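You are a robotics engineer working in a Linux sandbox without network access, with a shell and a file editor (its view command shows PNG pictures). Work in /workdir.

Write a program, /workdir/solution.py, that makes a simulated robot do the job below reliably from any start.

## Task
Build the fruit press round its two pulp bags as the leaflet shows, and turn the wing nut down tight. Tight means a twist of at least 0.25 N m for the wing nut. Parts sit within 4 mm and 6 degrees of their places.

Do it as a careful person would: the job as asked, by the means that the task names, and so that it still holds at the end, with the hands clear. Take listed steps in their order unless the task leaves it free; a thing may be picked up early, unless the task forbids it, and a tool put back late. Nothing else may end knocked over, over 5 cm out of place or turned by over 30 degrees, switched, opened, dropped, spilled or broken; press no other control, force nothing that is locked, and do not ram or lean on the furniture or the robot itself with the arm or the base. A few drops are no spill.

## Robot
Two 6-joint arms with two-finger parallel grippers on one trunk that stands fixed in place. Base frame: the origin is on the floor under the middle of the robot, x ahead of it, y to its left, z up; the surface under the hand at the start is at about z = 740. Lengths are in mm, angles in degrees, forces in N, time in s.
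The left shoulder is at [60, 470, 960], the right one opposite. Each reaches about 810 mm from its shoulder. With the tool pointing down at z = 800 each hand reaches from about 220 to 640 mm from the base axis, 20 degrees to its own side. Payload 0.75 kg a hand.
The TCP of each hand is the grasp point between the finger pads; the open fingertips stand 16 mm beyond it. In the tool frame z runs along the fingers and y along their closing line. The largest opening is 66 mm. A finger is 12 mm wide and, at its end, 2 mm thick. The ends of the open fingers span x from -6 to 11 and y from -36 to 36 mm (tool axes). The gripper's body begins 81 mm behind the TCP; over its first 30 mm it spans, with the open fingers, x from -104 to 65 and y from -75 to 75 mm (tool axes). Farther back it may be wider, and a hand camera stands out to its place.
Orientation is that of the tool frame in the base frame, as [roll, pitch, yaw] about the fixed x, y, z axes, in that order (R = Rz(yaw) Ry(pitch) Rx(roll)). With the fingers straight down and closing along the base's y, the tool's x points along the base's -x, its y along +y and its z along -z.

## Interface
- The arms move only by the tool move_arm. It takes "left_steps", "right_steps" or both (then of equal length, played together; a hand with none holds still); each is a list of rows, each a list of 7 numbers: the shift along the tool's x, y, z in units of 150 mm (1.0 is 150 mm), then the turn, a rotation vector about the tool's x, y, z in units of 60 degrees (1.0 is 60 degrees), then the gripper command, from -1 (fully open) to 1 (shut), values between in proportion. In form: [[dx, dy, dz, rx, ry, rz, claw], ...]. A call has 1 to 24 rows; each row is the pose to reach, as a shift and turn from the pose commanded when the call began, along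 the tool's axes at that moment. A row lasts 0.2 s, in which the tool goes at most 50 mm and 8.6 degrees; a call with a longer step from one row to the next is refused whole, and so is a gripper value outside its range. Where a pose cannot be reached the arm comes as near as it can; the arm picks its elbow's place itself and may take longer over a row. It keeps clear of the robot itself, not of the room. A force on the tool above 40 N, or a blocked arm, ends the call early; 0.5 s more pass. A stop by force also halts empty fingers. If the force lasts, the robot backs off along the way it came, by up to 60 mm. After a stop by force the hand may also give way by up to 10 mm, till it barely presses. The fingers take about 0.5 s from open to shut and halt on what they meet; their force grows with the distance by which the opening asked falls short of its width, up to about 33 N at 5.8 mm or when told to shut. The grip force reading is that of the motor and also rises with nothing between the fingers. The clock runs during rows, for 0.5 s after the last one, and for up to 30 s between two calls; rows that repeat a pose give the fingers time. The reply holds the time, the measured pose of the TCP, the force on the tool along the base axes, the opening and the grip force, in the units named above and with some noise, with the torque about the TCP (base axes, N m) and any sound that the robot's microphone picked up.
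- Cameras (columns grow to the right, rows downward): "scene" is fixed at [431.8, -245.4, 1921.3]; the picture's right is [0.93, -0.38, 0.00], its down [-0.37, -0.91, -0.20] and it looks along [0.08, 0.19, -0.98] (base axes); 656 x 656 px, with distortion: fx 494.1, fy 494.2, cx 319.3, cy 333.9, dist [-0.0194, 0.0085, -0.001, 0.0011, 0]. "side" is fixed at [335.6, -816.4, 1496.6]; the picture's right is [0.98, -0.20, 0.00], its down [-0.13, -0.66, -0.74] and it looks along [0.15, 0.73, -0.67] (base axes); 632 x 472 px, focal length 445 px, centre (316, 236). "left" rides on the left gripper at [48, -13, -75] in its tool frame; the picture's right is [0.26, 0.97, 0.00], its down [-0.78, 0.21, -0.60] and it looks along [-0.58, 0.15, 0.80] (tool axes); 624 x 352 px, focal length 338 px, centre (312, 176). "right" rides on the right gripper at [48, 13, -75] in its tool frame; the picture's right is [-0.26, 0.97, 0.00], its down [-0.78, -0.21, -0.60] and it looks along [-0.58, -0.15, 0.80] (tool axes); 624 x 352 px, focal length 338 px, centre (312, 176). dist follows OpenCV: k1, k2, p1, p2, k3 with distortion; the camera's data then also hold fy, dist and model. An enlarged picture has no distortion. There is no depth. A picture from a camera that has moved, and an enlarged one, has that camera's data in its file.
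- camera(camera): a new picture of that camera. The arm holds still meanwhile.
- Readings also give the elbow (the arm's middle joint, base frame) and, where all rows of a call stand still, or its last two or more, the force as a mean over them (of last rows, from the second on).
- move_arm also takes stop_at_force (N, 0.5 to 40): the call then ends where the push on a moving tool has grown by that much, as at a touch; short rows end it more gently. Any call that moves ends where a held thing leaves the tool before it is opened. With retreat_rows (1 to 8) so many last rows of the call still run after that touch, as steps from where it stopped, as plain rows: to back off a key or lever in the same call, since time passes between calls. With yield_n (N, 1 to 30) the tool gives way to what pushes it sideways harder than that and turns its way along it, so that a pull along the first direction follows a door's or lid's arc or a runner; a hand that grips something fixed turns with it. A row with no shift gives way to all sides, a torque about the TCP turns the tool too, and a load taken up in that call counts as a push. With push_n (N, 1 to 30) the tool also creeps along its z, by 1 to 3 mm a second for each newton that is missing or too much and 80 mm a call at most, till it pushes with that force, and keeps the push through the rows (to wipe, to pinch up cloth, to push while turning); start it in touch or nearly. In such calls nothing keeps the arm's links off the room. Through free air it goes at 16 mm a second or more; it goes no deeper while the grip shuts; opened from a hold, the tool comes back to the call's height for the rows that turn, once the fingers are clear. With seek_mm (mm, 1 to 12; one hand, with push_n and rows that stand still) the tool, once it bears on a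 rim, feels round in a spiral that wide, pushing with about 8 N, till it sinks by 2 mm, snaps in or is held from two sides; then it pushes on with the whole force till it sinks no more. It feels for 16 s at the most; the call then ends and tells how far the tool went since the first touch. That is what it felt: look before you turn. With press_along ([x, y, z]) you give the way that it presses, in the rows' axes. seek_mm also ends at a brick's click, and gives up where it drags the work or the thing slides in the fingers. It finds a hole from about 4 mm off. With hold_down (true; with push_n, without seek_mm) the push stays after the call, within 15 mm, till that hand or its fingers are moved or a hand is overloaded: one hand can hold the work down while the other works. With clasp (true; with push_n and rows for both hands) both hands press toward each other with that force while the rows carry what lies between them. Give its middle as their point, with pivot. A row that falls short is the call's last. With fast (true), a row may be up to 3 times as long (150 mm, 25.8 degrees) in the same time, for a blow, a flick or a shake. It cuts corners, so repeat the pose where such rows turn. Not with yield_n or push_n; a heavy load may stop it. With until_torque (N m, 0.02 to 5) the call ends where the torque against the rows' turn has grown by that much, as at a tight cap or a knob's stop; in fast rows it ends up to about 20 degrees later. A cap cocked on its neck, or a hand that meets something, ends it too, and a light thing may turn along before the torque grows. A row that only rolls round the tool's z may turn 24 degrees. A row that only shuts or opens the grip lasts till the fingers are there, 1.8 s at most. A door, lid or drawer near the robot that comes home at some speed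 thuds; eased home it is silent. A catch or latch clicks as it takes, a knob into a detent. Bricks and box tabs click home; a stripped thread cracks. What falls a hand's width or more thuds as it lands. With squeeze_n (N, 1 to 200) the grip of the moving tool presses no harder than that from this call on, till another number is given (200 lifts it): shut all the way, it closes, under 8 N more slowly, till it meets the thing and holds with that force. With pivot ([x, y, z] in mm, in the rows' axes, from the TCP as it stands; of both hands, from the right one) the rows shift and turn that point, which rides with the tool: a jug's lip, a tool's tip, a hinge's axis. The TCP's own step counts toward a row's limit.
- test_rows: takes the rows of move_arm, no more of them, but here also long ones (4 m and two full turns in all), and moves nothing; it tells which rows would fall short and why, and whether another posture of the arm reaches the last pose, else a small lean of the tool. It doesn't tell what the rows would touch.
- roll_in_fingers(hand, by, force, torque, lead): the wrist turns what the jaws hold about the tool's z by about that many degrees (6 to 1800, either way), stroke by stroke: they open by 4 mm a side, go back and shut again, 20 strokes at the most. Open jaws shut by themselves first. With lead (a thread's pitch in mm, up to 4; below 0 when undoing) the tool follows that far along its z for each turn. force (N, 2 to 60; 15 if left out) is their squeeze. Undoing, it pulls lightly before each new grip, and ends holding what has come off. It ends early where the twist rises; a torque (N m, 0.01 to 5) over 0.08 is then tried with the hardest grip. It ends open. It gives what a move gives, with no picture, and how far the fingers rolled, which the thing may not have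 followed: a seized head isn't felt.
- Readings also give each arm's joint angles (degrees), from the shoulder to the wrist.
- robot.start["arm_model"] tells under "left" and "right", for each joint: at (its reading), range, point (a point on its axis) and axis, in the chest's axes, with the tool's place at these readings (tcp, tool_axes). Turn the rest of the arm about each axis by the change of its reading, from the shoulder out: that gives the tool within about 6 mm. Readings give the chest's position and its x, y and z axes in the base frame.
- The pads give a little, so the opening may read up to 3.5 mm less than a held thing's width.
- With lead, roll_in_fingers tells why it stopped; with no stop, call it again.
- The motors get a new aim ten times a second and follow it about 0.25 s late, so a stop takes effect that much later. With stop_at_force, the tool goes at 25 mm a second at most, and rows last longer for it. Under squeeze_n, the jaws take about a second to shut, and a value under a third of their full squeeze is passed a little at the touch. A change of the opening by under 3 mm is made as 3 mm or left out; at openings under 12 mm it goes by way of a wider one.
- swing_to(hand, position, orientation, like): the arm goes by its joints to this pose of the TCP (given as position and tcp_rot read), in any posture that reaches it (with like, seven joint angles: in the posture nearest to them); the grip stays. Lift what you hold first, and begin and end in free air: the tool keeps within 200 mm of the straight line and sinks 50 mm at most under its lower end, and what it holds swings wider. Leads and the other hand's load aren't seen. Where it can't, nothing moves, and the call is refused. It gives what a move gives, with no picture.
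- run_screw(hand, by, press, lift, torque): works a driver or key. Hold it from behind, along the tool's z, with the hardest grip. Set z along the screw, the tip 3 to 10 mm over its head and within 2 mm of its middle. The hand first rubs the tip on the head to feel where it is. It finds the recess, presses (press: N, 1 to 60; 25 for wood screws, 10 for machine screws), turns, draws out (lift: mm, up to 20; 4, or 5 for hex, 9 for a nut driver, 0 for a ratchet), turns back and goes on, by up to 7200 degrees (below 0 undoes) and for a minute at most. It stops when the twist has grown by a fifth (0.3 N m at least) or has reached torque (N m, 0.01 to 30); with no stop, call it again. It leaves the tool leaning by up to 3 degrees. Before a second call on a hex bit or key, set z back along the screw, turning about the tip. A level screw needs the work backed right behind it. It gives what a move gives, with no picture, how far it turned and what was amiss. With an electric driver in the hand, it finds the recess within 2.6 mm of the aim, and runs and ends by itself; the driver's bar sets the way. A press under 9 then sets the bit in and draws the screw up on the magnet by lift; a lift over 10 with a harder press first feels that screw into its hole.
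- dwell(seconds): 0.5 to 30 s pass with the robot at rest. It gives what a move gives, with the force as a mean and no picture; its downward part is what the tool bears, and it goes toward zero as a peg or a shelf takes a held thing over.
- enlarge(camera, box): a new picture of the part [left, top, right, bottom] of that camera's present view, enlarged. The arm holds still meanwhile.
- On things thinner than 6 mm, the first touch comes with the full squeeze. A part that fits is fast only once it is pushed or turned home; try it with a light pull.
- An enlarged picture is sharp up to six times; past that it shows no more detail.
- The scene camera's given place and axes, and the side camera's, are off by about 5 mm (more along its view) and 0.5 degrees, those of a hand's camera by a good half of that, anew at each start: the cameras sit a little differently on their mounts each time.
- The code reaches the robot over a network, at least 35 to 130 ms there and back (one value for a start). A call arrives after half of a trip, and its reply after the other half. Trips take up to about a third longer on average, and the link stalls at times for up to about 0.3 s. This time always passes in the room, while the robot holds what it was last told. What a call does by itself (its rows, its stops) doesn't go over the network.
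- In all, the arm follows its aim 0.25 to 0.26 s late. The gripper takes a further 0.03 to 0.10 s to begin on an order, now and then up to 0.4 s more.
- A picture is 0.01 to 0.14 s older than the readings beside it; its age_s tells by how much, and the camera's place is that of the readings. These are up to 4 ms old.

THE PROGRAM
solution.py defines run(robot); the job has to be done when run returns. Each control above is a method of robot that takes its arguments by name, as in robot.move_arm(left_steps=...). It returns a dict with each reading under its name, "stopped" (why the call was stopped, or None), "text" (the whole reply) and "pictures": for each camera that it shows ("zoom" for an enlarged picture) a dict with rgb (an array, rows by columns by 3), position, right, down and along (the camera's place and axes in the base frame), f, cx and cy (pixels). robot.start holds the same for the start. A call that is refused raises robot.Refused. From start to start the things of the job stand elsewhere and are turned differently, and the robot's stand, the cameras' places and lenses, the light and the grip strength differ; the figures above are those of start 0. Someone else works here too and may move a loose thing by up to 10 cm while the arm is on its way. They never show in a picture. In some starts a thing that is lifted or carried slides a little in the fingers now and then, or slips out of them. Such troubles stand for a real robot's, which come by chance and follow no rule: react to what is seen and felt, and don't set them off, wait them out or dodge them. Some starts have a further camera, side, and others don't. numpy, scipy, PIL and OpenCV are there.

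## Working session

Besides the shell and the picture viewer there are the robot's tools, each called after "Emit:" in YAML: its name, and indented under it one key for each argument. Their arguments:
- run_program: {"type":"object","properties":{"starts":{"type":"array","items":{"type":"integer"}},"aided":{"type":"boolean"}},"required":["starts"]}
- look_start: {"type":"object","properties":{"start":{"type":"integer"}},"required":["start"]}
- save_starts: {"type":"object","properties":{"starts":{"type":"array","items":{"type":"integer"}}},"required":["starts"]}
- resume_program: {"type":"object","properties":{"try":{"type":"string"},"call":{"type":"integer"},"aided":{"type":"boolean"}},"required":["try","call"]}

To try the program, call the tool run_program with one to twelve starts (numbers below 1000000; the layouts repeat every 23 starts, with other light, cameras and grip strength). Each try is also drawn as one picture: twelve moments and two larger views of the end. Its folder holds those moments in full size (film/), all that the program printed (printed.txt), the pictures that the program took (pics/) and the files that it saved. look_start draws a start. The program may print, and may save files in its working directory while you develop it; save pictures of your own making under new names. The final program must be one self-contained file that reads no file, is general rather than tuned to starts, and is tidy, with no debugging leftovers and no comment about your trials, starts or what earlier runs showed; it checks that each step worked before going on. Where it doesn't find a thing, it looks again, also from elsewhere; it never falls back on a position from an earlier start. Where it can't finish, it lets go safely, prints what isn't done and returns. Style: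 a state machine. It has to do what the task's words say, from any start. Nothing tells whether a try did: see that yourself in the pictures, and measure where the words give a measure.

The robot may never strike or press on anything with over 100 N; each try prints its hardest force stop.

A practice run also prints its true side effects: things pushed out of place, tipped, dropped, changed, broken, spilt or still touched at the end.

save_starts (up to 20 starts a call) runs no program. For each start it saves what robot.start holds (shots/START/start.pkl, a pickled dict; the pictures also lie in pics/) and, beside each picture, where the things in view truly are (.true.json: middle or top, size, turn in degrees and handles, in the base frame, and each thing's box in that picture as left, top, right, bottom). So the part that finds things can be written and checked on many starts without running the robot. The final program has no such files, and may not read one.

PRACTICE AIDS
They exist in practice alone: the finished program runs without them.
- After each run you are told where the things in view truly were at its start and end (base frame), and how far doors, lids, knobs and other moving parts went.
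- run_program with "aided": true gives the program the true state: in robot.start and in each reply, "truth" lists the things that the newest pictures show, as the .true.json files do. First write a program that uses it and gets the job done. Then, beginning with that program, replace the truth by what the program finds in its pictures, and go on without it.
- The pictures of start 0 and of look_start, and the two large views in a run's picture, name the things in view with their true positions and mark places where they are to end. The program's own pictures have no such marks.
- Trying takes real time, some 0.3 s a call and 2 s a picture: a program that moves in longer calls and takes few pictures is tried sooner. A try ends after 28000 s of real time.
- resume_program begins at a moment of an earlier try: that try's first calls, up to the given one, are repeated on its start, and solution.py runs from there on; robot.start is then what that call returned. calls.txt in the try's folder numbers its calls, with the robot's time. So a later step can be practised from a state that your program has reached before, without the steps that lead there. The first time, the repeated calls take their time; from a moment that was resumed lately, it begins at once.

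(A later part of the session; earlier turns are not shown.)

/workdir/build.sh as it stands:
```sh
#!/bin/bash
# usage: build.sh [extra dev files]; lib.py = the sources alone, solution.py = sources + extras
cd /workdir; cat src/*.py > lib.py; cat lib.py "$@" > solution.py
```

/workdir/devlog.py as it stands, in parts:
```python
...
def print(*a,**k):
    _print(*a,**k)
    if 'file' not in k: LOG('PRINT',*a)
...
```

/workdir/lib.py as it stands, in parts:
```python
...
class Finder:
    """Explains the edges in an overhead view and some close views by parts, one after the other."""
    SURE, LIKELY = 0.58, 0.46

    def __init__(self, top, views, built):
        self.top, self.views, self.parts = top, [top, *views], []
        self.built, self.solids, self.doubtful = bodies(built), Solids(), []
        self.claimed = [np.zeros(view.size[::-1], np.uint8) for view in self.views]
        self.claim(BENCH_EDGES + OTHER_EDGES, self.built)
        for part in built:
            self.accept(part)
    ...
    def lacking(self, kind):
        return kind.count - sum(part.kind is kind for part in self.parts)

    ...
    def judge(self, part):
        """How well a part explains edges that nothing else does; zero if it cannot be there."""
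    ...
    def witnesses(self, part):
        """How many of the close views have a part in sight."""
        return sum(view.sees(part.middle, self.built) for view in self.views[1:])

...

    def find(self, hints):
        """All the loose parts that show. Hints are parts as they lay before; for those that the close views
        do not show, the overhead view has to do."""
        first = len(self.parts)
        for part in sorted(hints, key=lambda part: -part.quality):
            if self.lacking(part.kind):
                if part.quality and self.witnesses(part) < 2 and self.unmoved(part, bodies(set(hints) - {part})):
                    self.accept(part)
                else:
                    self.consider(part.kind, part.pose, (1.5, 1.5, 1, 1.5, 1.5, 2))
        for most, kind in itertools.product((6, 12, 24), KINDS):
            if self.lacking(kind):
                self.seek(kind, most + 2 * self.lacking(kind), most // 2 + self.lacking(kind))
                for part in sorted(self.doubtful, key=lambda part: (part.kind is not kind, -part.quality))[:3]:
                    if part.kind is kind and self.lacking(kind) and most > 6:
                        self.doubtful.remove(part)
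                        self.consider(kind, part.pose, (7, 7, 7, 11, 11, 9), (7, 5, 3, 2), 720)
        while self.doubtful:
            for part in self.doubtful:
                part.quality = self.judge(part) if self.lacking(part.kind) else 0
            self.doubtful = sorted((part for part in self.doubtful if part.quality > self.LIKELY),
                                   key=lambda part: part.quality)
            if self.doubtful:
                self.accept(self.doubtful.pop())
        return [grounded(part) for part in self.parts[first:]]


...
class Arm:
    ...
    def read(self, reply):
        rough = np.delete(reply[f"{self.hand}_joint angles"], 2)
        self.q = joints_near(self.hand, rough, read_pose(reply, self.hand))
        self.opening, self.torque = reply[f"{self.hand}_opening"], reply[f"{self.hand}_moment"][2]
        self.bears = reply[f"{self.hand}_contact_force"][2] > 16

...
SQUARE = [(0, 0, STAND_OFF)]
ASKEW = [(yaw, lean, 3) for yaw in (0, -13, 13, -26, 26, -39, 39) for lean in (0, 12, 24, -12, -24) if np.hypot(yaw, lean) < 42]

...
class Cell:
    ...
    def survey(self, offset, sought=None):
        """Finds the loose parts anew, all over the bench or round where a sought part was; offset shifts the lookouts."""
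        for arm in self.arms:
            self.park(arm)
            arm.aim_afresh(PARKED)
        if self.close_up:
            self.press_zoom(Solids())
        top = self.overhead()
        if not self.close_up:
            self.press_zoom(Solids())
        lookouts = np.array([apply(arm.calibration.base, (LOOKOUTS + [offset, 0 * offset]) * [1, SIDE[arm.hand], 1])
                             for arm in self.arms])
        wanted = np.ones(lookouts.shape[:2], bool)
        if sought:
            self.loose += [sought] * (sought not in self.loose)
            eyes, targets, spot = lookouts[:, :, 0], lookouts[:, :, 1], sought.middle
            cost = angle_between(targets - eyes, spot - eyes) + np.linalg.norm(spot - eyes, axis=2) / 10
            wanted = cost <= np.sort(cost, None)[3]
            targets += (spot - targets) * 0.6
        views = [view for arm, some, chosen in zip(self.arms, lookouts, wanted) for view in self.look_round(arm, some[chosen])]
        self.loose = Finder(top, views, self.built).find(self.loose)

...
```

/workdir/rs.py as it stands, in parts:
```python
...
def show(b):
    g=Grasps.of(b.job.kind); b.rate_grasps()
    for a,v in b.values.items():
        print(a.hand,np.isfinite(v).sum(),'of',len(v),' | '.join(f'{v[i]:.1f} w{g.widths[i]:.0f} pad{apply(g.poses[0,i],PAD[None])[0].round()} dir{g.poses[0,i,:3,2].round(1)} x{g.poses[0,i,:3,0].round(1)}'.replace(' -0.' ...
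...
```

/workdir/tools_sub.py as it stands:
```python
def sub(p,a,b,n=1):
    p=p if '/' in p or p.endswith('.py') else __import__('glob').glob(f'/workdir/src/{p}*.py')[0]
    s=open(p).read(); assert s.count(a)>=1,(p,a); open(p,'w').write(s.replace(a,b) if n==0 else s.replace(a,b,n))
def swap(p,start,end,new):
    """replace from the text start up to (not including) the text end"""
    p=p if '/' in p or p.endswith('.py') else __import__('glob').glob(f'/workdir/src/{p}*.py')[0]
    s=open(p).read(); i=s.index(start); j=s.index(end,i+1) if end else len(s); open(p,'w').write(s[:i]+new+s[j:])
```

```bash
cd /workdir; cat > tmp/ed.py <<'E'
from tools_sub import *
sub('50','''ASKEW = [(yaw, lean, 3) for yaw in (0, -13, 13, -26, 26, -39, 39) for lean in (0, 12, 24, -12, -24) if np.hypot(yaw, lean) < 42]''',
'''ASKEW = [(yaw, lean, 3) for yaw in (0, -13, 13, -26, 26) for lean in (0, 12, 24, -12, -24)]''')
sub('35','''    def find(self, hints):
        """All the loose parts that show. Hints are parts as they lay before; for those that the close views
        do not show, the overhead view has to do."""''','''    def find(self, hints, sought=None):
        """All the loose parts that show. Hints are parts as they lay before. Where the close views do not
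        reach, the overhead view has to do; but it can deceive, so not for a kind that is sought."""''')
sub('35','''                part.quality = self.judge(part) if self.lacking(part.kind) else 0
''','''                most = 1 if self.witnesses(part) else 0 if part.kind is sought else self.UNWITNESSED
                part.quality = min(self.judge(part), most) if self.lacking(part.kind) else 0
''')
sub('35','SURE, LIKELY = 0.58, 0.46','SURE, UNWITNESSED, LIKELY = 0.58, 0.5, 0.46')
sub('60','.find(self.loose)','.find(self.loose, sought and sought.kind)')
E
PYTHONPATH=. python tmp/ed.py; ./build.sh; for a in "27 133" "27 119" "27 132" "30 291" "27 128" "27 137"; do echo == $a; W=150 ./st $a | grep -a "stave" | grep -av "SURVEY\|HAND_OVER\|EXAMINE" | grep -a -A1 NUDGE | cut -d' ' -f2-; done; time timeout 500 ./py tmp/t2.py 1 4 5 7 8 13 14 15 17 18 19 22
```

```text
== 27 133
c620 NUDGE side stave[77 101 763] left tip[7 115 770] dir[0.13,-0.53,-0.84] stroke[38 12 0] to[112 101 763] score 0.3
c662 PICK stave[111 89 760] left w30 pad[0 0 55] dir[0.34,-0.63,-0.7] q[26 52 74 65 27 -81] then None score 14.4 skew 2
--
c761 NUDGE side stave[123 143 756] left tip[57 113 767] dir[0.35,-0.42,-0.84] stroke[53 38 0] to[179 173 745] score -6.2
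c805 PICK stave[176 159 748] left w30 pad[3 -0 53] dir[0.47,-0.23,-0.85] q[30 63 48 -1 37 31] then None score -3.3 skew 2
c851 NUDGE top stave[95 47 757] left tip[72 94 769] dir[0.28,-0.46,-0.84] stroke[6 19 0] to[101 66 757] score -2.9
c897 PICK stave[110 58 757] left w30 pad[3 0 -56] dir[0.2,-0.47,-0.86] q[28 61 51 29 45 126] then right score 7.1 skew
== 27 119
c657 NUDGE side stave[-224 131 752] left tip[-229 203 750] dir[-0.5,-0.22,-0.84] stroke[-28 -91 -0] to[-225 49 755] score 10.3
c665 PRINT NUDGE: the stave is not where it was
c695 NUDGE side stave[-224 131 752] left tip[-223 203 753] dir[-0.5,-0.22,-0.84] stroke[-28 -91 -0] to[-231 44 753] score -7.2
c700 PRINT NUDGE: the stave is not where it was
c727 NUDGE top stave[-224 131 752] left tip[-231 129 762] dir[-0.17,-0.08,-0.98] stroke[-6 19 0] to[-230 150 745] score 2.4
c765 PICK stave[-225 137 752] right w30 pad[2 -0 54] dir[-0.08,0.43,-0.9] q[58 47 80 37 34 98] then None score 3.2 skew
== 27 132
c516 NUDGE side stave[-44 140 757] left tip[-20 152 758] dir[0.35,0.13,-0.93] stroke[-117 -45 -0] to[-159 93 757] score 9.0
c565 PICK stave[-160 94 758] left w30 pad[3 0 -53] dir[0.11,-0.14,-0.98] q[53 31 105 -3 33 -7] then right score 10.2 ske
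--
c678 NUDGE top stave[146 215 744] left tip[144 213 756] dir[0.39,-0.38,-0.84] stroke[0 125 0] to[146 340 745] score -5.0
c726 PICK stave[160 321 745] left w30 pad[3 -0 53] dir[0.2,-0.13,-0.97] q[9 64 42 4 61 109] then right score 2.1 skew 1
== 30 291
c688 NUDGE top stave[20 131 757] left tip[18 132 769] dir[-0.05,-0.37,-0.93] stroke[-125 0 0] to[-105 131 757] score 4.9
c736 PICK stave[-61 133 762] left w30 pad[2 -0 54] dir[0.71,0.09,-0.7] q[63 40 101 -70 44 123] then None score 14.1 skew 0
--
c807 NUDGE top stave[132 180 751] left tip[139 230 762] dir[0.53,0.11,-0.84] stroke[39 119 0] to[170 299 745] score -8.3
c855 PICK stave[173 289 745] left w30 pad[3 0 -43] dir[0.28,-0.41,-0.87] q[7 61 54 30 46 113] then right score 4.2 skew
== 27 128
c574 NUDGE top stave[125 378 753] left tip[128 376 764] dir[0.51,-0.2,-0.84] stroke[0 65 0] to[125 443 755] score -2.5
c625 PICK stave[150 400 748] left w30 pad[3 -0 -1] dir[0.47,-0.41,-0.78] q[-9 65 48 40 48 -75] then None score 4.4 skew 18
--
c721 NUDGE side stave[151 400 748] left tip[156 353 753] dir[0.54,0.01,-0.84] stroke[13 38 0] to[154 434 745] score 5.8
c762 PICK stave[168 433 744] left w30 pad[2 0 -54] dir[0.52,-0.35,-0.78] q[-16 59 63 46 41 95] then None score 12.1 sk
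== 27 137
c513 NUDGE top stave[31 130 758] left tip[29 131 770] dir[0.17,-0.09,-0.98] stroke[-125 0 0] to[-94 130 757] score 6.8
c556 PICK stave[-4 131 757] left w30 pad[2 -0 54] dir[0.65,0.04,-0.76] q[49 35 114 90 -32 128] then None score 15.9 ske
c596 NUDGE top stave[126 366 752] left tip[102 415 763] dir[0.76,-0.32,-0.57] stroke[91 -27 -0] to[176 347 745] score 4.5
c647 PICK stave[150 362 744] left w30 pad[3 -0 25] dir[0.09,-0.01,-1.0] q[7 63 45 -4 66 -104] then None score 5.7 skew 0
1 stave [110 144 757]ax[-0.3 -0.9 0 ] [111 296 757]ax[-0.1 -1 -0 ]
 side l tip[107 224 757] dir[0.3 -0.2 -0.9] q3 50 stroke[43 117 0] to [123 406 755] ax[0.5 -0.9 -0.1] sc -5.4F 2s -> take 11 lean False
1 stave [110 144 757]ax[-0.3 -0.9 0 ]
 side l tip[74 125 756] dir[0.6 -0.3 -0.8] q3 63 stroke[39 9 0] to [144 157 745] ax[-0.2 -1 0 ] sc -16.2 9s
 top l tip[151 207 757] dir[0.5 -0.2 -0.8] q3 41 stroke[0 65 0] to [144 222 745] ax[-0.2 -1 0 ] sc -15.0 12s
 top l tip[151 272 757] dir[0.5 -0.2 -0.8] q3 55 stroke[0 125 0] to [144 347 745] ax[-0.2 -1 0 ] sc -12.1 20s
 side l tip[133 276 745] dir[0.5 -0.1 -0.8] q3 62 stroke[41 86 0] to [162 432 745] ax[0.2 -1 0 ] sc -10.8 32s
 side l tip[176 491 745] dir[0.5 -0.2 -0.8] q3 49 stroke[-63 -15 -0] to [132 426 754] ax[0.7 -0.7 -0.1] sc 9.2F 1s -> take 12 lean False
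1 bag [-30 -477 762]ax[0.7 -0.7 0.1]
 two r tip[-74 -434 756] dir[0.3 -0.3 -0.9] q3 107 stroke[32 -57 -0] to [ 2 -534 762] ax[0.7 -0.7 0.1] sc 4.9 6s
 TIP r tip[-14 -519 790] dir[0.4 -0.4 -0.8] q3 102 stroke[-61 58 -0] to [-41 -493 780] ax[0 -0 1] sc 13.7F 0s -> take 8 lean False
4 stave [-224 131 752]ax[-0 1 0]
 side l tip[-224 59 752] dir[-0.5 -0.2 -0.8] q3 74 stroke[-28 91 0] to [-230 217 753] ax[0.4 0.9 0.1] sc 5.3F 2s -> take 8 lean False
4 bag [174 -315 763]ax[-1 -0.2 -0.1]
 side r tip[124 -348 760] dir[0.7 0.4 -0.6] q3 98 stroke[64 -9 -0] to [219 -310 760] ax[-0.8 -0.6 0 ] sc 2.7 3s
 TIP r tip[202 -323 790] dir[0.4 0.3 -0.8] q3 56 stroke[-67 -51 0] to [172 -346 780] ax[-0 -0 -1] sc 13.6F 0s -> take 7 lean False
5 stave [-45 135 757]ax[0.8 -0.6 0 ]
 side l tip[-29 157 757] dir[0.1 -0.6 -0.8] q3 70 stroke[-61 -22 -0] to [-104 111 757] ax[0.9 -0.4 0 ] sc 9.0F 2s -> take 10 lean False
7 bag [174 -351 762]ax[-1 -0.3 -0.1]
 side r tip[114 -342 758] dir[0.4 0.5 -0.8] q3 78 stroke[55 35 0] to [216 -337 760] ax[-1 0.2 0 ] sc 2.0 4s
 TIP r tip[195 -332 790] dir[0.5 -0.1 -0.8] q3 54 stroke[-82 18 0] to [158 -324 780] ax[-0 0 -1] sc 13.2F 0s -> take 10 lean False
8 stave [99 -133 758]ax[0.9 -0.3 0 ]
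 top r tip[51 -117 770] dir[0.6 0.2 -0.8] q3 61 stroke[-119 -39 0] to [-20 -172 757] ax[0.9 -0.3 0 ] sc 0.9F 1s -> take 19 lean False
14 stave [135 348 745]ax[0 -1 -0]
 side l tip[135 276 745] dir[0.4 0.1 -0.9] q3 70 stroke[36 120 0] to [139 459 745] ax[0.5 -0.8 0 ] sc 7.4F 1s -> take 13 lean False
15 stave [131 180 752]ax[-0.1 -1 -0 ]
 side l tip[100 128 756] dir[0.5 -0.3 -0.8] q3 64 stroke[56 32 0] to [160 215 745] ax[0.4 -0.9 0 ] sc -2.1F 1s -> take 6 lean False
17 stave [-44 140 757]ax[0.4 -0.9 0 ] [121 226 754]ax[0 -1 -0]
 side l tip[-18 150 758] dir[0.2 -0.1 -1 ] q3 75 stroke[-117 -45 -0] to [-160 95 757] ax[0.4 -0.9 0 ] sc 9.0F 2s -> take 12 lean False
17 stave [121 226 754]ax[0 -1 -0]
 side l tip[121 154 754] dir[0.5 -0 -0.8] q3 53 stroke[37 120 0] to [127 336 755] ax[0.5 -0.8 -0.1] sc 4.0F 1s -> take 10 lean False
18 stave [77 101 766]ax[1 -0.3 -0.1] [103 139 758]ax[-0.9 -0.4 0 ]
 side l tip[7 121 772] dir[0.2 -0.3 -0.9] q3 72 stroke[38 11 0] to [110 99 766] ax[0.9 -0.5 -0.1] sc 1.7 10s -> take 13 lean False
19 bag [168 -341 769]ax[-0.8 -0.6 0.1]
 two r tip[118 -378 773] dir[0.4 0.3 -0.8] q3 79 stroke[53 38 0] to [221 -303 760] ax[-0.8 -0.6 -0 ] sc 3.7 6s
 TIP r tip[203 -316 790] dir[0.4 0.3 -0.8] q3 50 stroke[-68 -49 0] to [172 -338 780] ax[-0 -0 -1] sc 13.4F 0s -> take 5 lean False
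22 stave [31 130 757]ax[-1 -0.1 0 ] [126 366 753]ax[0 -1 0]
 side l tip[126 294 753] dir[0.2 0.1 -1 ] q3 56 stroke[-28 91 0] to [120 453 754] ax[-0.4 -0.9 0.1] sc 8.7F 2s -> take 13 lean False
22 stave [31 130 757]ax[-1 -0.1 0 ]
 top l tip[29 131 769] dir[0 -0.2 -1 ] q3 70 stroke[-125 0 0] to [-94 130 757] ax[-1 -0.1 -0 ] sc 5.7F 1s -> take 12 lean False
real	4m14.723s
user	8m9.647s
sys	0m4.563s
```

```bash
cd /workdir; python - <<'E'
import ast,re,collections
s=open('lib.py').read(); t=ast.parse(s)
words=collections.Counter(re.findall(r'[A-Za-z_]\w*',s))
for n in ast.walk(t):
    names=[]
    if isinstance(n,(ast.FunctionDef,ast.ClassDef)): names=[n.name]+([a.arg for a in n.args.args] if isinstance(n,ast.FunctionDef) else [])
    elif isinstance(n,ast.Name) and isinstance(n.ctx,ast.Store): names=[n.id]
    elif isinstance(n,ast.Attribute) and isinstance(n.ctx,ast.Store): names=[n.attr]
    elif isinstance(n,ast.Import): names=[a.asname or a.name for a in n.names]
    for x in names:
        if words[x]<2: print('unused',x,n.lineno)
for f in ast.walk(t):
    if isinstance(f,ast.FunctionDef):
        st={n.id for n in ast.walk(f) if isinstance(n,ast.Name) and isinstance(n.ctx,ast.Store)}|{a.arg for a in f.args.args}
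        ld={n.id for n in ast.walk(f) if isinstance(n,ast.Name) and isinstance(n.ctx,ast.Load)}
        if st-ld-{'_','self','cls'}: print('local',f.name,st-ld)
L=[len(l) for l in s.split('\n')]; print(len(L),[(k,sum(l>k for l in L)) for k in (120,125,130,135,140)])
E
cat src/10_geometry.py | head -60; cat src/20_kit.py src/55_leaflet.py
```

```text
unused __getitem__ 245
unused __len__ 248
unused OTHER 1023
unused choose 2954
unused check 3035
unused recover 3079
unused finish 3104
3119 [(120, 49), (125, 17), (130, 2), (135, 0), (140, 0)]
"""Builds the fruit press round its two pulp bags and turns the wing nut down tight.

Lengths are in mm and angles in degrees. The world frame has its z along the
spindle, its x away from the spout, and the heights of the robot's base frame.
A pose is a 4 x 4 matrix; most functions also take stacks of poses.
"""
import copy
import enum
import functools
import itertools

import cv2
import numpy as np
from scipy.spatial import ConvexHull
from scipy.spatial.transform import Rotation

X, Y, Z = np.eye(3)


class Trouble(Exception):
    """A step did not work out."""


class Stopped(Trouble):
    """A move ended early."""


class OutOfReach(Trouble):
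    """An arm cannot take up a pose."""


# ---------------------------------------------------------------- poses

def unit(v):
    v = np.asarray(v, float)
    return v / (np.linalg.norm(v, axis=-1, keepdims=True) + 1e-12)


def rot(v):
    """Rotation matrices for rotation vectors."""
    v = np.radians(np.asarray(v, float))
    angle = np.linalg.norm(v, axis=-1)[..., None, None]
    K = np.zeros(v.shape + (3,))
    K[..., 2, 1], K[..., 0, 2], K[..., 1, 0] = v[..., 0], v[..., 1], v[..., 2]
    K = K - K.swapaxes(-1, -2)
    return np.eye(3) + np.sinc(angle / np.pi) * K + np.sinc(angle / (2 * np.pi)) ** 2 / 2 * (K @ K)


def pose(R=np.eye(3), p=(0, 0, 0)):
    R, p = np.asarray(R, float), np.asarray(p, float)
    T = np.zeros(np.broadcast_shapes(R.shape[:-2], p.shape[:-1]) + (4, 4))
    T[..., :3, :3], T[..., :3, 3], T[..., 3, 3] = R, p, 1
    return T


def shift(p):
    return pose(p=p)


def turn(axis, angle):


# ---------------------------------------------------------------- the bench

TABLE, MAT, RACK, FLOOR, SPINDLE_TOP = 740.0, 752.0, 776.0, 818.0, 982.0
MAT_OUTLINE = oblong(330, 860) + [-50, 0]
SOCKETS = [oblong(39.4, 19.2) + [38.2 + x, 258.2 + y] for x in (-33, 33) for y in range(-92, 93, 46)]
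PEG = circle(5.6, 12) + [-165.3, -155.3]

GROUND = Solids.box((-255, 600), (-590, 590), (TABLE - 40, TABLE)) + Solids.prism(MAT_OUTLINE, TABLE - 10, MAT)
MAT_COLUMN = Solids.prism(MAT_OUTLINE, 0, 2000)
RACK_SOLID = Solids.union(Solids.prism(outline, MAT - 10, RACK) for outline in SOCKETS) + Solids.prism(PEG, MAT - 10, MAT + 30)
BENCH = GROUND + RACK_SOLID
BENCH_EDGES = Edges.union([Edges.wall(MAT_OUTLINE, 0, MAT, "top", 16),
                           *(Edges.wall(outline, 0, RACK, "top", 14) for outline in SOCKETS)])
OTHER_EDGES = Edges.union([Edges.wall(oblong(900, 1180) + [195, 0], 0, TABLE, "top", 30),
                           Edges.wall(MAT_OUTLINE, TABLE, MAT, "foot", 16), Edges.wall(PEG, MAT, MAT + 30),
                           *(Edges.wall(outline, MAT, RACK, "foot sides", 14) for outline in SOCKETS),
                           *(Edges.wall(oblong(31.4, 11.4)[::-1] + outline.mean(0), 0, RACK, "top", 14)
                             for outline in SOCKETS)])
# The counter beside the table and the leaflet's stand, with room for what lies on them.
FURNITURE = Solids.box((-300, 600), (-900, -600), (700, 830)) + Solids.box((370, 600), (-320, 320), (700, 1050))


# ---------------------------------------------------------------- the leaflet

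def about_spindle(angle, radius, height):
    return turn(Z, angle) @ shift((radius, 0, height))


LEAFLET = [
    Job(SLEEVE, about_spindle(0, 0, 858), 164, [(3, 0), (25, -1.5), (50, -4)], 0.8),
    *(Job(STAVE, about_spindle(angle, 58.3, 852), 27, [(2, 0), (12, -1), (16, -3)], 0.7)
      for angle in (18, -18, 54, -54, 90, -90, 126, -126, 162, -162)),
    Job(HOOP, about_spindle(0, 0, 907), 15, [(7, 0), (9, -1.5)], 0.8),
    *(Job(BAG, about_spindle(angle, 31.2, 861), 99, [(28, 0), (36, -1), (48, -3)], 1.0) for angle in (0, 180)),
    *(Job(BOARD, about_spindle(angle, 30.2, 915), 13, [(1, 0), (4, -1), (7, -2.5)], 0.8) for angle in (90, -90)),
    *(Job(BLOCK, about_spindle(angle, 21.5, 938), 3, [(0, 0)], 0.8) for angle in (0, 180)),
    Job(PLATE, about_spindle(0, 0, 956), 32, [(0, 0), (5, -1)], 0.8),
    Job(NUT, about_spindle(np.arange(0, 180, 30), 0, 987.2), 8, [(2, 0)], 0.6),
]
```

```bash
cd /workdir; cat src/75_nut.py; sed -n 245,347p src/70_skills.py
```

```text
# ---------------------------------------------------------------- turning the wing nut

CRANK_RADIUS, CRANK_HEIGHT = 36.0, 11.5
# The height of the nut's middle at the end of the thread, and how much thread one stroke of cranking may need.
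SEAT, STROKE = 976.35, 1.45
# The twist asked for (N m), with a margin over what counts as tight, and the most that friction adds to its reading.
TIGHT, FRICTION = 0.4, 0.35
# How far the hand twists at a time; near the end of the thread less, so as not to turn the whole press, unless with care.
LONG_TWIST, SHORT_TWIST, CAREFUL_TWIST = 70.0, 40.0, 50.0
# Having slid round the hub by the first angle, the jaws may bear on the wings; by the second, they bear hard.
ON_WINGS, HARD_ON_WINGS = 20.0, 36.0


def look_at_nut(cell, turned):
    """Measures the nut, which should have gone clockwise by an angle; gives the angle that it went."""
    nut = cell.built[-1]
    before = inv(cell.press) @ nut.pose
    nut.pose = nut.pose @ turn(Z, -turned)
    views = cell.press_views()
    seen = cell.measure(nut, views, shift(nut.middle), (0.7, 0.7, 1.2, 0.5, 0.5, 8), (1, 1, 2, 0.5, 0.5, 45),
                        bodies(cell.built[:-1]))
    if seen.quality < CLEAR_FIT:
        raise Trouble("the nut does not show clearly")
    nut.pose = seen.pose
    went = azimuth(before[:, 0]) - azimuth((inv(cell.press) @ nut.pose)[:, 0])
    return turned + (went - turned + 90) % 180 - 90


def crank_path(arm, nut, pitch, flip, swing):
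    """Tool poses by which the shut fingers push a wing from the arm's side of the spindle to the far side,
    swinging round with it by up to an angle; gives them with the angle that the nut turns."""
    home, end = azimuth(arm.shoulder - nut.middle), -110 - 0.8 * swing
    wing = (azimuth(nut.pose[:, 0]) - home - end - 25) % 180 + end + 25
    angles = np.append(np.linspace(wing + 38, end, 12), end + 18)
    tips = nut.middle + CRANK_RADIUS * heading(home + angles) + CRANK_HEIGHT * Z
    tools = shift(tips) @ pointing(home + np.interp(angles, (end, end + 205), (-swing, 30)), pitch, flip) @ shift(-PAD - Z)
    return np.array([shift(38 * Z) @ tools[0], *tools, shift(38 * Z) @ tools[-1]]), wing - end + 15


def longest_stroke(arm, middle, style):
    return crank_path(arm, Part(NUT, shift(middle) @ turn(Z, azimuth(arm.shoulder - middle) + 94 - 0.8 * style[2])), *style)[0]


def plan_cranking(cell):
    """The arm and style for cranking, with the readings at the end of a stroke."""
    styles = list(itertools.product((0, 10, 20, 30), (0, 180), (50, 35, 20)))
    options, middle = [], cell.built[-1].middle - 14 * Z
    for arm in cell.arms:
        paths = np.array([longest_stroke(arm, middle, style)[::-1] for style in styles])
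        scores, q = appraise(arm, paths, 0.0, cell.obstacles(cell.built[-1]))
        options += [(scores[i] + styles[i][2] / 15, arm, styles[i], q[i]) for i in ranked(scores, 6)]
    if not options:
        raise Trouble("no hand can crank the nut")
    return max(options, key=lambda option: option[0])[1:]


def thread_left(cell):
    """How far the nut can still go down."""
    plate, nut = cell.built[-2:]
    return nut.middle[2] - max(SEAT, plate.middle[2] + 19)


def watch_nut(cell, arm, sweep, at):
    """Brings the other arm's camera to the nut, out of the way of an arm's postures sweep; at is the
    posture in which the arm will be for the pictures."""
    cell.watch(cell.other(arm), cell.built[-1].edges.points[::3], bodies(cell.built[:-1]) + arm.solids(at),
               Solids.union(arm.solids(q) for q in sweep))


def crank_nut(cell):
    """Spins the nut down with a fingertip, half a turn a stroke, as long as it follows freely."""
    arm, style, q = plan_cranking(cell)
    nut = cell.built[-1]
    sweep = arm.follow(longest_stroke(arm, nut.middle, style)[::-2], q)
    arm.set_jaws(0)
    cell.travel(arm, sweep[0], sweep)
    watch_nut(cell, arm, sweep, sweep[0])
    look_at_nut(cell, 0)
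    for _ in range(16):
        if thread_left(cell) <= STROKE:
            break
        path, angle = crank_path(arm, nut, *style)
        arm.glide(path[0], pace=25, spin=7)
        arm.glide(*path[1:], spin=7, free=False)
        if look_at_nut(cell, angle) < max(angle - 45, 10):
            break


def plan_twisting(cell, careful):
    """The best arm and grasp to twist the nut by its hub, with the way in and the angle that the hand can go.
    Jaws that come askew toward the wings get to bear on them sooner."""
    nut, options = cell.built[-1], []
    styles = np.array(list(itertools.product((0, 180), (0, 12, -12), (0, 10, 20, 35, 50), (0, 180), (0, 4))))
    side, askew, pitch, flip, height = styles.T
    grasps = shift(np.outer(height, Z)) @ pointing(side + askew, pitch, flip) @ shift(-PAD)
    needed = CAREFUL_TWIST if careful else SHORT_TWIST
    longest = needed if careful or thread_left(cell) < 0.4 else LONG_TWIST
    for arm, angle in itertools.product(cell.arms, np.arange(longest, 19, -10)):
        tools = nut.pose @ turn(Z, np.linspace(0, -angle, 7)) @ grasps[:, None]
        scores, q = appraise(arm, tools, 44.0, cell.obstacles(nut))
        scores += angle / 8 - 0.4 * (needed - angle + askew).clip(0) - 0.1 * np.abs(askew)
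        options += [(scores[i], arm, tools[i], q[i], angle) for i in ranked(scores, 2)]
    for _, arm, tools, q, angle in sorted(options, key=lambda option: -option[0]):
        way = way_out(arm, tools[0], q, 44.0, cell.obstacles(), [Z])
        if way:
            return arm, inv(nut.pose) @ tools[0], way, angle
    raise Trouble("no hand can grip the nut")


def wring(cell, arm, tools, watched):
    """Takes the hand that grips the nut through tool poses; tells whether the nut held out before the last.
    The watched poses come one by one, so as to stop when the press begins to turn along."""
    press = cell.press
    try:
        arm.glide(tools[0], spin=2, free=False)
        arm.glide(*tools[~watched][1:], spin=6, free=False, until_torque=TIGHT)
        for tool in tools[watched]:
            arm.glide(tool, free=False)
            cell.press_zoom(Solids.union(each.solids() for each in cell.arms).grown(2))
            if arm.torque > TIGHT + FRICTION or gone(press, cell.press) > 1.5:
                return True
    except Stopped as stop:
        return "torque" in str(stop)
    return False


def twist_nut(cell, careful):
    """Grips the nut's hub and twists it as far as the hand can go; it should be careful if the nut is snug.
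    Gives the angle that the nut went, and whether it is now snug and tight. It is snug when, at the end of
    its thread, the jaws slide on the hub, and tight when it holds out against jaws that bear on its wings."""
    arm, grasp, way, angle = plan_twisting(cell, careful)
    nut, angles = cell.built[-1], np.arange(4, angle + 0.1, 1.2 if careful else (angle - 4) / 22)
    turns, askew = turn(Z, -angles), azimuth(grasp[:3, 1]) % 180 - 90
    arm.set_jaws(44)
    sweep = [*arm.follow(nut.pose @ turns[::4] @ grasp, way.q[0]), *way.q]
    cell.travel(arm, way.q[-1], sweep)
    watch_nut(cell, arm, sweep, way.q[1])
    arm.glide(shift(way.shifts[0]) @ nut.pose @ grasp)
    look_at_nut(cell, 0)
    start = shift(nut.middle) @ turn(Z, azimuth(nut.pose[:, 0]))
    arm.settle(shift(way.shifts[0]) @ start @ grasp, PAD, 3.0, 3, 1.0)
    arm.glide(start @ grasp, pace=10)
    arm.settle(start @ grasp, PAD, 1.2)
    arm.set_jaws(0)
    if abs(arm.opening - 34) > 6:
        raise Trouble("the hand did not get hold of the nut")
    gripped = arm.tool
    resisted = wring(cell, arm, start @ turns @ inv(start) @ gripped, careful & (angles > ON_WINGS + askew))
    turned = -twist(arm.tool @ inv(gripped))[5]
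    if resisted or careful or arm.opening > 35:
        arm.glide(start @ turn(Z, 4) @ inv(start) @ arm.tool, free=False)
    arm.set_jaws(max(arm.opening, 34) + 12)
    back_off(cell, arm, [Z])
    went = look_at_nut(cell, turned)
    snug = thread_left(cell) < 1 and (resisted or turned - went > 5)
    slid = turned - went - askew
    return went, snug, snug and (slid > ON_WINGS if resisted else careful and slid > HARD_ON_WINGS)
def measure_load(cell, arm, sigmas):
    """Finds the load next to the press, so that the arm's readings tell where it is."""
    check_hold(arm)
    views = cell.press_views(arm.held.solids)
    seen = cell.measure(arm.held, views, arm.tool @ shift(PAD), *sigmas, cell.cover)
    if seen.quality < CLEAR_FIT:
        raise Trouble(f"the {seen.kind.name} does not show clearly in the hand")
    arm.load.pose = inv(arm.tool) @ seen.pose


def let_go(arm, putting):
    arm.hold(None)
    arm.set_jaws(arm.width + 2 * LET_GO)
    arm.glide(*putting.way_back.outward(arm.tool))


def put(cell, arm, job, putting, placed):
    """From the outer end of its way in, an arm sets the load into its place, trying again where it catches,
    and lets it go; placed is the part there."""
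    kind, other, place = job.kind, cell.other(arm), inv(cell.press) @ putting.goal
    foot = -np.ptp(apply(place, kind.corners)[:, 2]) / 2 * place[2, :3]

    def tool_at(height, offset=0.0):
        return shift(height * Z + offset) @ cell.press @ place @ inv(arm.load.pose)

    def load_point(point):
        return apply(arm.load.pose, point[None])[0]

    sweep, poised = putting.sweep, Part(kind, shift(job.poised * Z) @ putting.goal)
    edges = poised.edges.points
    cell.watch(other, edges[np.argsort(edges[:, 2])[:2 * len(edges) // 3]][::2],
               cell.cover + arm.solids(arm.joints(tool_at(job.poised), sweep[0])),
               Solids.union(arm.solids(q) for q in sweep) + poised.solids + arm.held.solids)
    arm.glide(tool_at(job.poised + 4, putting.way_in.shifts[1]))
    planned = arm.load.pose
    measure_load(cell, arm, IN_JAWS)
    if gone(planned, arm.load.pose) > 10:
        raise Trouble(f"the {kind.name} has moved in the hand")
    arm.glide(tool_at(job.poised + 4, putting.way_in.shifts[0]), tool_at(job.poised + 4))
    first = max(job.entry - 12, putting.drop)
    for attempt in range(6):
        measure_load(cell, arm, JUST_SEEN)
        dither = 0.4 * attempt * heading(137 * attempt)
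        arm.glide(tool_at(job.poised, dither))
        arm.settle(tool_at(job.poised, dither), load_point(foot), job.play)
        heights = np.linspace(first, putting.drop, 1 + int(np.ceil((first - putting.drop) / 45)))
        if all(arm.lower(tool_at(height, dither), load_point(foot)) for height in heights):
            measure_load(cell, arm, JUST_SEEN)
            miss = arm.miss(tool_at(putting.drop), load_point(foot))
            if miss[2] < 4 and np.hypot(*miss[:2]) < 4:
                if kind is BAG:
                    arm.settle(tool_at(putting.drop, -DRIFT * unit(arm.tool[:3, 2] * [1, 1, 0])), load_point(foot), 1.0, 2)
                placed.pose = cell.press @ place
                return let_go(arm, putting)
        arm.glide(tool_at(job.poised + 4), free=False)
    raise Trouble(f"the {kind.name} does not go into its place")


def lay_down(cell, arm):
    """Sets the load on a free spot of the mat: handily if it can, else as it hangs under the hand."""
    kind = arm.load.kind
    hanging = kind.resting(-arm.load.pose[2, :3])
    for rest in (kind.rests[0], hanging, *kind.rests[1:3], shift(15 * Z) @ hanging):
        job = laying(arm, kind, rest, cell.obstacles())
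        putting = plan_putting(arm, arm.load, arm.width, job, cell.obstacles())
        if putting:
            break
    else:
        raise Trouble(f"the {kind.name} cannot be laid down as it is held")
    tool = putting.goal @ inv(arm.load.pose)
    cell.travel(arm, putting.way_in.q[-1], putting.way_in.q)
    poised = shift(job.poised * Z) @ tool
    arm.glide(*putting.way_in.outward(poised)[::-1], poised)
    arm.glide(shift(putting.drop * Z) @ tool, pace=7, free=False)
    laid = Part(kind, shift(putting.goal[2, 3] * Z - arm.held.middle[2] * Z) @ arm.held.pose)
    cell.loose.append(laid)
    let_go(arm, putting)
    return laid


def misfit(seen, goal):
    """How far a part is off its goal, in units of what is allowed: along the level, and out of it.
    Heights show least well, and a ring may have any turn."""
    x, y, z, roll, pitch, yaw = twist(shift(-goal[:3, 3]) @ seen.pose @ pose(goal[:3, :3].T))
    yaw = 0 if seen.kind in (SLEEVE, HOOP, NUT) else abs(yaw)
    return max(np.hypot(x, y) / 4, yaw / 6), max((abs(z) - 0.7) / 4, np.hypot(roll, pitch) / 6)


def inspect(cell, part):
    """The part as it sits at or near its place in the press. While it does not seem to sit well,
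    each arm in turn takes a closer look."""
    place = inv(cell.press) @ part.pose
    others = turn(Z, np.array([30, 60, 90, 120, 150])) if part.kind is NUT else np.zeros((0, 4, 4))
    for arm in (None, *sorted(cell.arms, key=lambda arm: -arm.tool[0, 3])):
        if arm:
            cell.park(cell.other(arm), part.solids)
            cell.watch(arm, part.edges.points[::2], cell.cover, Solids(), part.solids)
        views = cell.press_views(part.solids)
        part.pose = cell.press @ place
        seen = cell.measure(part, views, shift(part.middle), *in_place(part), cell.cover, part.pose @ others)
        if seen.quality > CLEAR_FIT and max(misfit(seen, part.pose)) < (1 if arm else WELL):
            break
    return seen
```

```bash
cd /workdir; grep -n "OTHER\b" src/*.py devlog.py mock.py; awk 'length>120{print FILENAME":"FNR":"$0}' src/*.py | sed 's/^src\///; s/_[a-z_]*\.py//'; cat tools_sub.py
```

```text
src/40_arm_model.py:7:OTHER = {"left": "right", "right": "left"}
20:12:RACK_SOLID = Solids.union(Solids.prism(outline, MAT - 10, RACK) for outline in SOCKETS) + Solids.prism(PEG, MAT - 10, MAT + 30)
25:108:    return pieces, edges + Edges.wall(circle(8.5, 12)[::-1], 0, 5.6, "top") + Edges.wall(circle(8.5, 12), -5.6, 0, "foot")
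25:138:BAG = Kind("bag", 2, plain(segment(50.9, 11.9), 86, (0.7, 3.4, 5.6)), 0.15, PULP, [Z, X, -X, (-1, 0.2, 0), (-1, 0.45, 0)], spins(1, X),
30:291:            change = np.linalg.solve(self.information + self.prior, sum(g for _, g in terms.values()) - self.prior @ self.d)
35:96:        reach = np.where((gaps < lowest + 6)[..., None], (points - poses[..., None, :3, 3]) @ AROUND[::2].T, -60).max(-2)
35:163:            part = max([part, *(fit(other, (3, 3, 1.5, 3, 3, 3)) for other in lookalikes(part))], key=lambda part: part.quality)
40:180:HAND_SOLID = Solids.union([Solids.box((-33, 30), (-75, 75), (-106, -78)), Solids.box((-104, -33), (-22, 22), (-130, -85)),
45:6:    return pose(Rotation.from_euler("xyz", reply[f"{hand}_tcp_rot"], degrees=True).as_matrix(), reply[f"{hand}_position"])
45:122:        """Goes through the readings stops by the joints. Tool poses alone would not bend the wrist over to its other side."""
45:144:        rows = np.maximum(shifts / np.interp(q[1:, 2], (40, 70), (18, 46)), turns / 8).clip(np.abs(q[1] - q[0]).max() / 12)
45:154:                                        orientation=Rotation.from_matrix(T[:3, :3]).as_euler("xyz", degrees=True).tolist())
45:186:            count = int((np.linalg.norm([step[:3], step[3:], force - pushes[-1]], axis=1) / [pace, spin, 2.5]).max()) + 1
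45:193:        aims = q - self.slack.lag(q, np.array(changes)) + self.slack.strain(q, pushes[1:] @ self.calibration.base[:3, :3])
50:96:    needed = [end - 2 + 0.08 * np.maximum(far - 150, 0) for end, far in ((room[0], along), (room[-1], along[-1] - along))]
50:123:        simple += [[q + up * LIFT + near * FOLD, *last] for q in (start, middle) for up in (0, 7, 14) for near in (12, 25)
50:132:            yield from ([a, middle + 25 * LIFT + scatter * random.normal(size=6) * [18, 12, 18, 25, 25, 25], b] for a, b in ends)
50:167:        rows = [(frame(axis, middle) @ turn(Y, lean) @ turn(Z, flip) @ shift(-PAD - shallow * Z), width, merit - shallow / 2)
50:177:            keep &= (np.abs(poses[:, 1] @ [*PAD, 1]) < 12) | (np.abs(poses[:, 0, 1]) < 0.9) | (np.abs(poses[:, 1, 2]) < 0.8)
50:217:            values[left] = np.maximum(values[left], self.appraise(arm, tools[left], widths[left], drop, obstacles)[0] + merit)
50:243:            return min(self.arm.sight(tool, self.opening, self.part, obstacles) for tool in shift(shifts) @ self.tool) >= 10
50:277:        way_back = way_in and way_out(arm, low, q, width + 2 * LET_GO, obstacles + load.kind.solids.at(goal), backward(low))
50:288:    room = np.where(GROUND.distance(points * [1, 1, 0] + (MAT - 1) * Z, 1).max(1) < 0, obstacles.distance(points).min(1), 0)
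50:289:    return Job(kind, goals[np.argsort(-room)[:max(12, min(120, (room > 25).sum()))]], 8, [(0, 0), (4, -2), (8, -6)], 3.0)
50:293:    """Spots between the robot and the press from which a part would fall onto the mat; ys are from the robot's middle."""
50:323:        scores, q_taker = appraise(taker, holds[:, None] @ tools[i] @ shift([0 * Z, -60 * Z]), openings[i], obstacles.grown(15))
50:401:    return sum((np.linalg.norm(tools[..., :3, 3] - T[:3, 3], axis=-1) < 20) & (np.abs(tools[..., :3, 1] @ T[:3, 1]) > 0.9)
50:419:        scores = scores + 12 * min(part.quality, 0.62) - 10 * pinned(part, obstacles) - 7 * likeness(tools, failures) + 6 * beside
50:430:                and way_out(arm, taking.tool, taking.q, taking.width, obstacles, [Z], Part(job.kind, inv(taking.approach)))
52:31:        aims = (turn(Z, azimuths)[:, None, None] @ turn(Y, np.array([114, 125, 136, 141.5, 147, 158, 169, 180]))[:, None]
52:35:        self.tools = tools[ranked(scores + np.abs(aims[:, 2, 0]) - 2 * aims[:, :3, 2] @ normal, 36)[::1 if opening else 2]]
52:129:        poses = shift(hinge) @ turn(np.cross(Z, ahead), np.linspace(0, angle_between(way, -Z), 7)) @ shift(-hinge) @ part.pose
52:170:        + 4 * alike(old.start, part.pose) * (angle_between(old.touch, touch) < 30) * (1 + (angle_between(old.stroke, stroke) < 40))
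52:181:        return [Nudge(arm, part, paths[i, 0], 0.0, q[i], scores[i] + merits[i] - merits.max(), TIPPING_TOUCH, stroke, outcome)
52:185:        yield 9 + merits.max() - staleness(part, -Z, *move, past), move[1], functools.partial(tips, arm, paths, merits, *move)
52:224:        nudge.final = nudge.score > 7 if nudge.tips else bool(plan_picking(arms, moved, job, values, others, [], SQUARE))
52:239:        for nudge in (nudge for arm in arms for nudge in Contact(arm, part, spot, Z, 0.0, obstacles).nudges(stroke, outcome)):
52:242:    return next((nudge for nudge in sorted(nudges, key=lambda nudge: -nudge.score)[:10] if nudge.find_way(obstacles)), None)
60:121:            q = viewpoint(arm, eye + near, target, lambda place: -np.linalg.norm(place - eye) / 25, self.obstacles() + UNKNOWN)
60:134:        """Finds the loose parts anew, all over the bench or round where a sought part was; offset shifts the lookouts."""
60:152:        views = [view for arm, some, chosen in zip(self.arms, lookouts, wanted) for view in self.look_round(arm, some[chosen])]
60:189:            fit = Fit(part.kind.edges, start, views, frame, spread(scatter), cover, part.kind.core).solve(coarse, count=count)
70:48:    if (obstacles + cover + GROUND.grown(-4)).gap(hand_points(taking.tool, taking.opening), HAND_BALLS[:, 3], 0).min() < -4:
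70:296:                    arm.settle(tool_at(putting.drop, -DRIFT * unit(arm.tool[:3, 2] * [1, 1, 0])), load_point(foot), 1.0, 2)
75:10:# How far the hand twists at a time; near the end of the thread less, so as not to turn the whole press, unless with care.
75:38:    tools = shift(tips) @ pointing(home + np.interp(angles, (end, end + 205), (-swing, 30)), pitch, flip) @ shift(-PAD - Z)
75:43:    return crank_path(arm, Part(NUT, shift(middle) @ turn(Z, azimuth(arm.shoulder - middle) + 94 - 0.8 * style[2])), *style)[0]
80:48:        """Looks round the part with which something went otherwise than planned; if it is not there, all over the bench."""
80:150:        if seen.quality > CLEAR_FIT and seen.kind in SHIFTABLE and WELL < level < 3 and height < 1 and self.adjustments < 3:
80:223:        left = self.flaws + [f"fit the {job.kind.name}" for job in self.jobs] + ["tighten the wing nut"] * (not self.tight)
def sub(p,a,b,n=1):
    p=p if '/' in p or p.endswith('.py') else __import__('glob').glob(f'/workdir/src/{p}*.py')[0]
    s=open(p).read(); assert s.count(a)>=1,(p,a); open(p,'w').write(s.replace(a,b) if n==0 else s.replace(a,b,n))
def swap(p,start,end,new):
    """replace from the text start up to (not including) the text end"""
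    p=p if '/' in p or p.endswith('.py') else __import__('glob').glob(f'/workdir/src/{p}*.py')[0]
    s=open(p).read(); i=s.index(start); j=s.index(end,i+1) if end else len(s); open(p,'w').write(s[:i]+new+s[j:])
```

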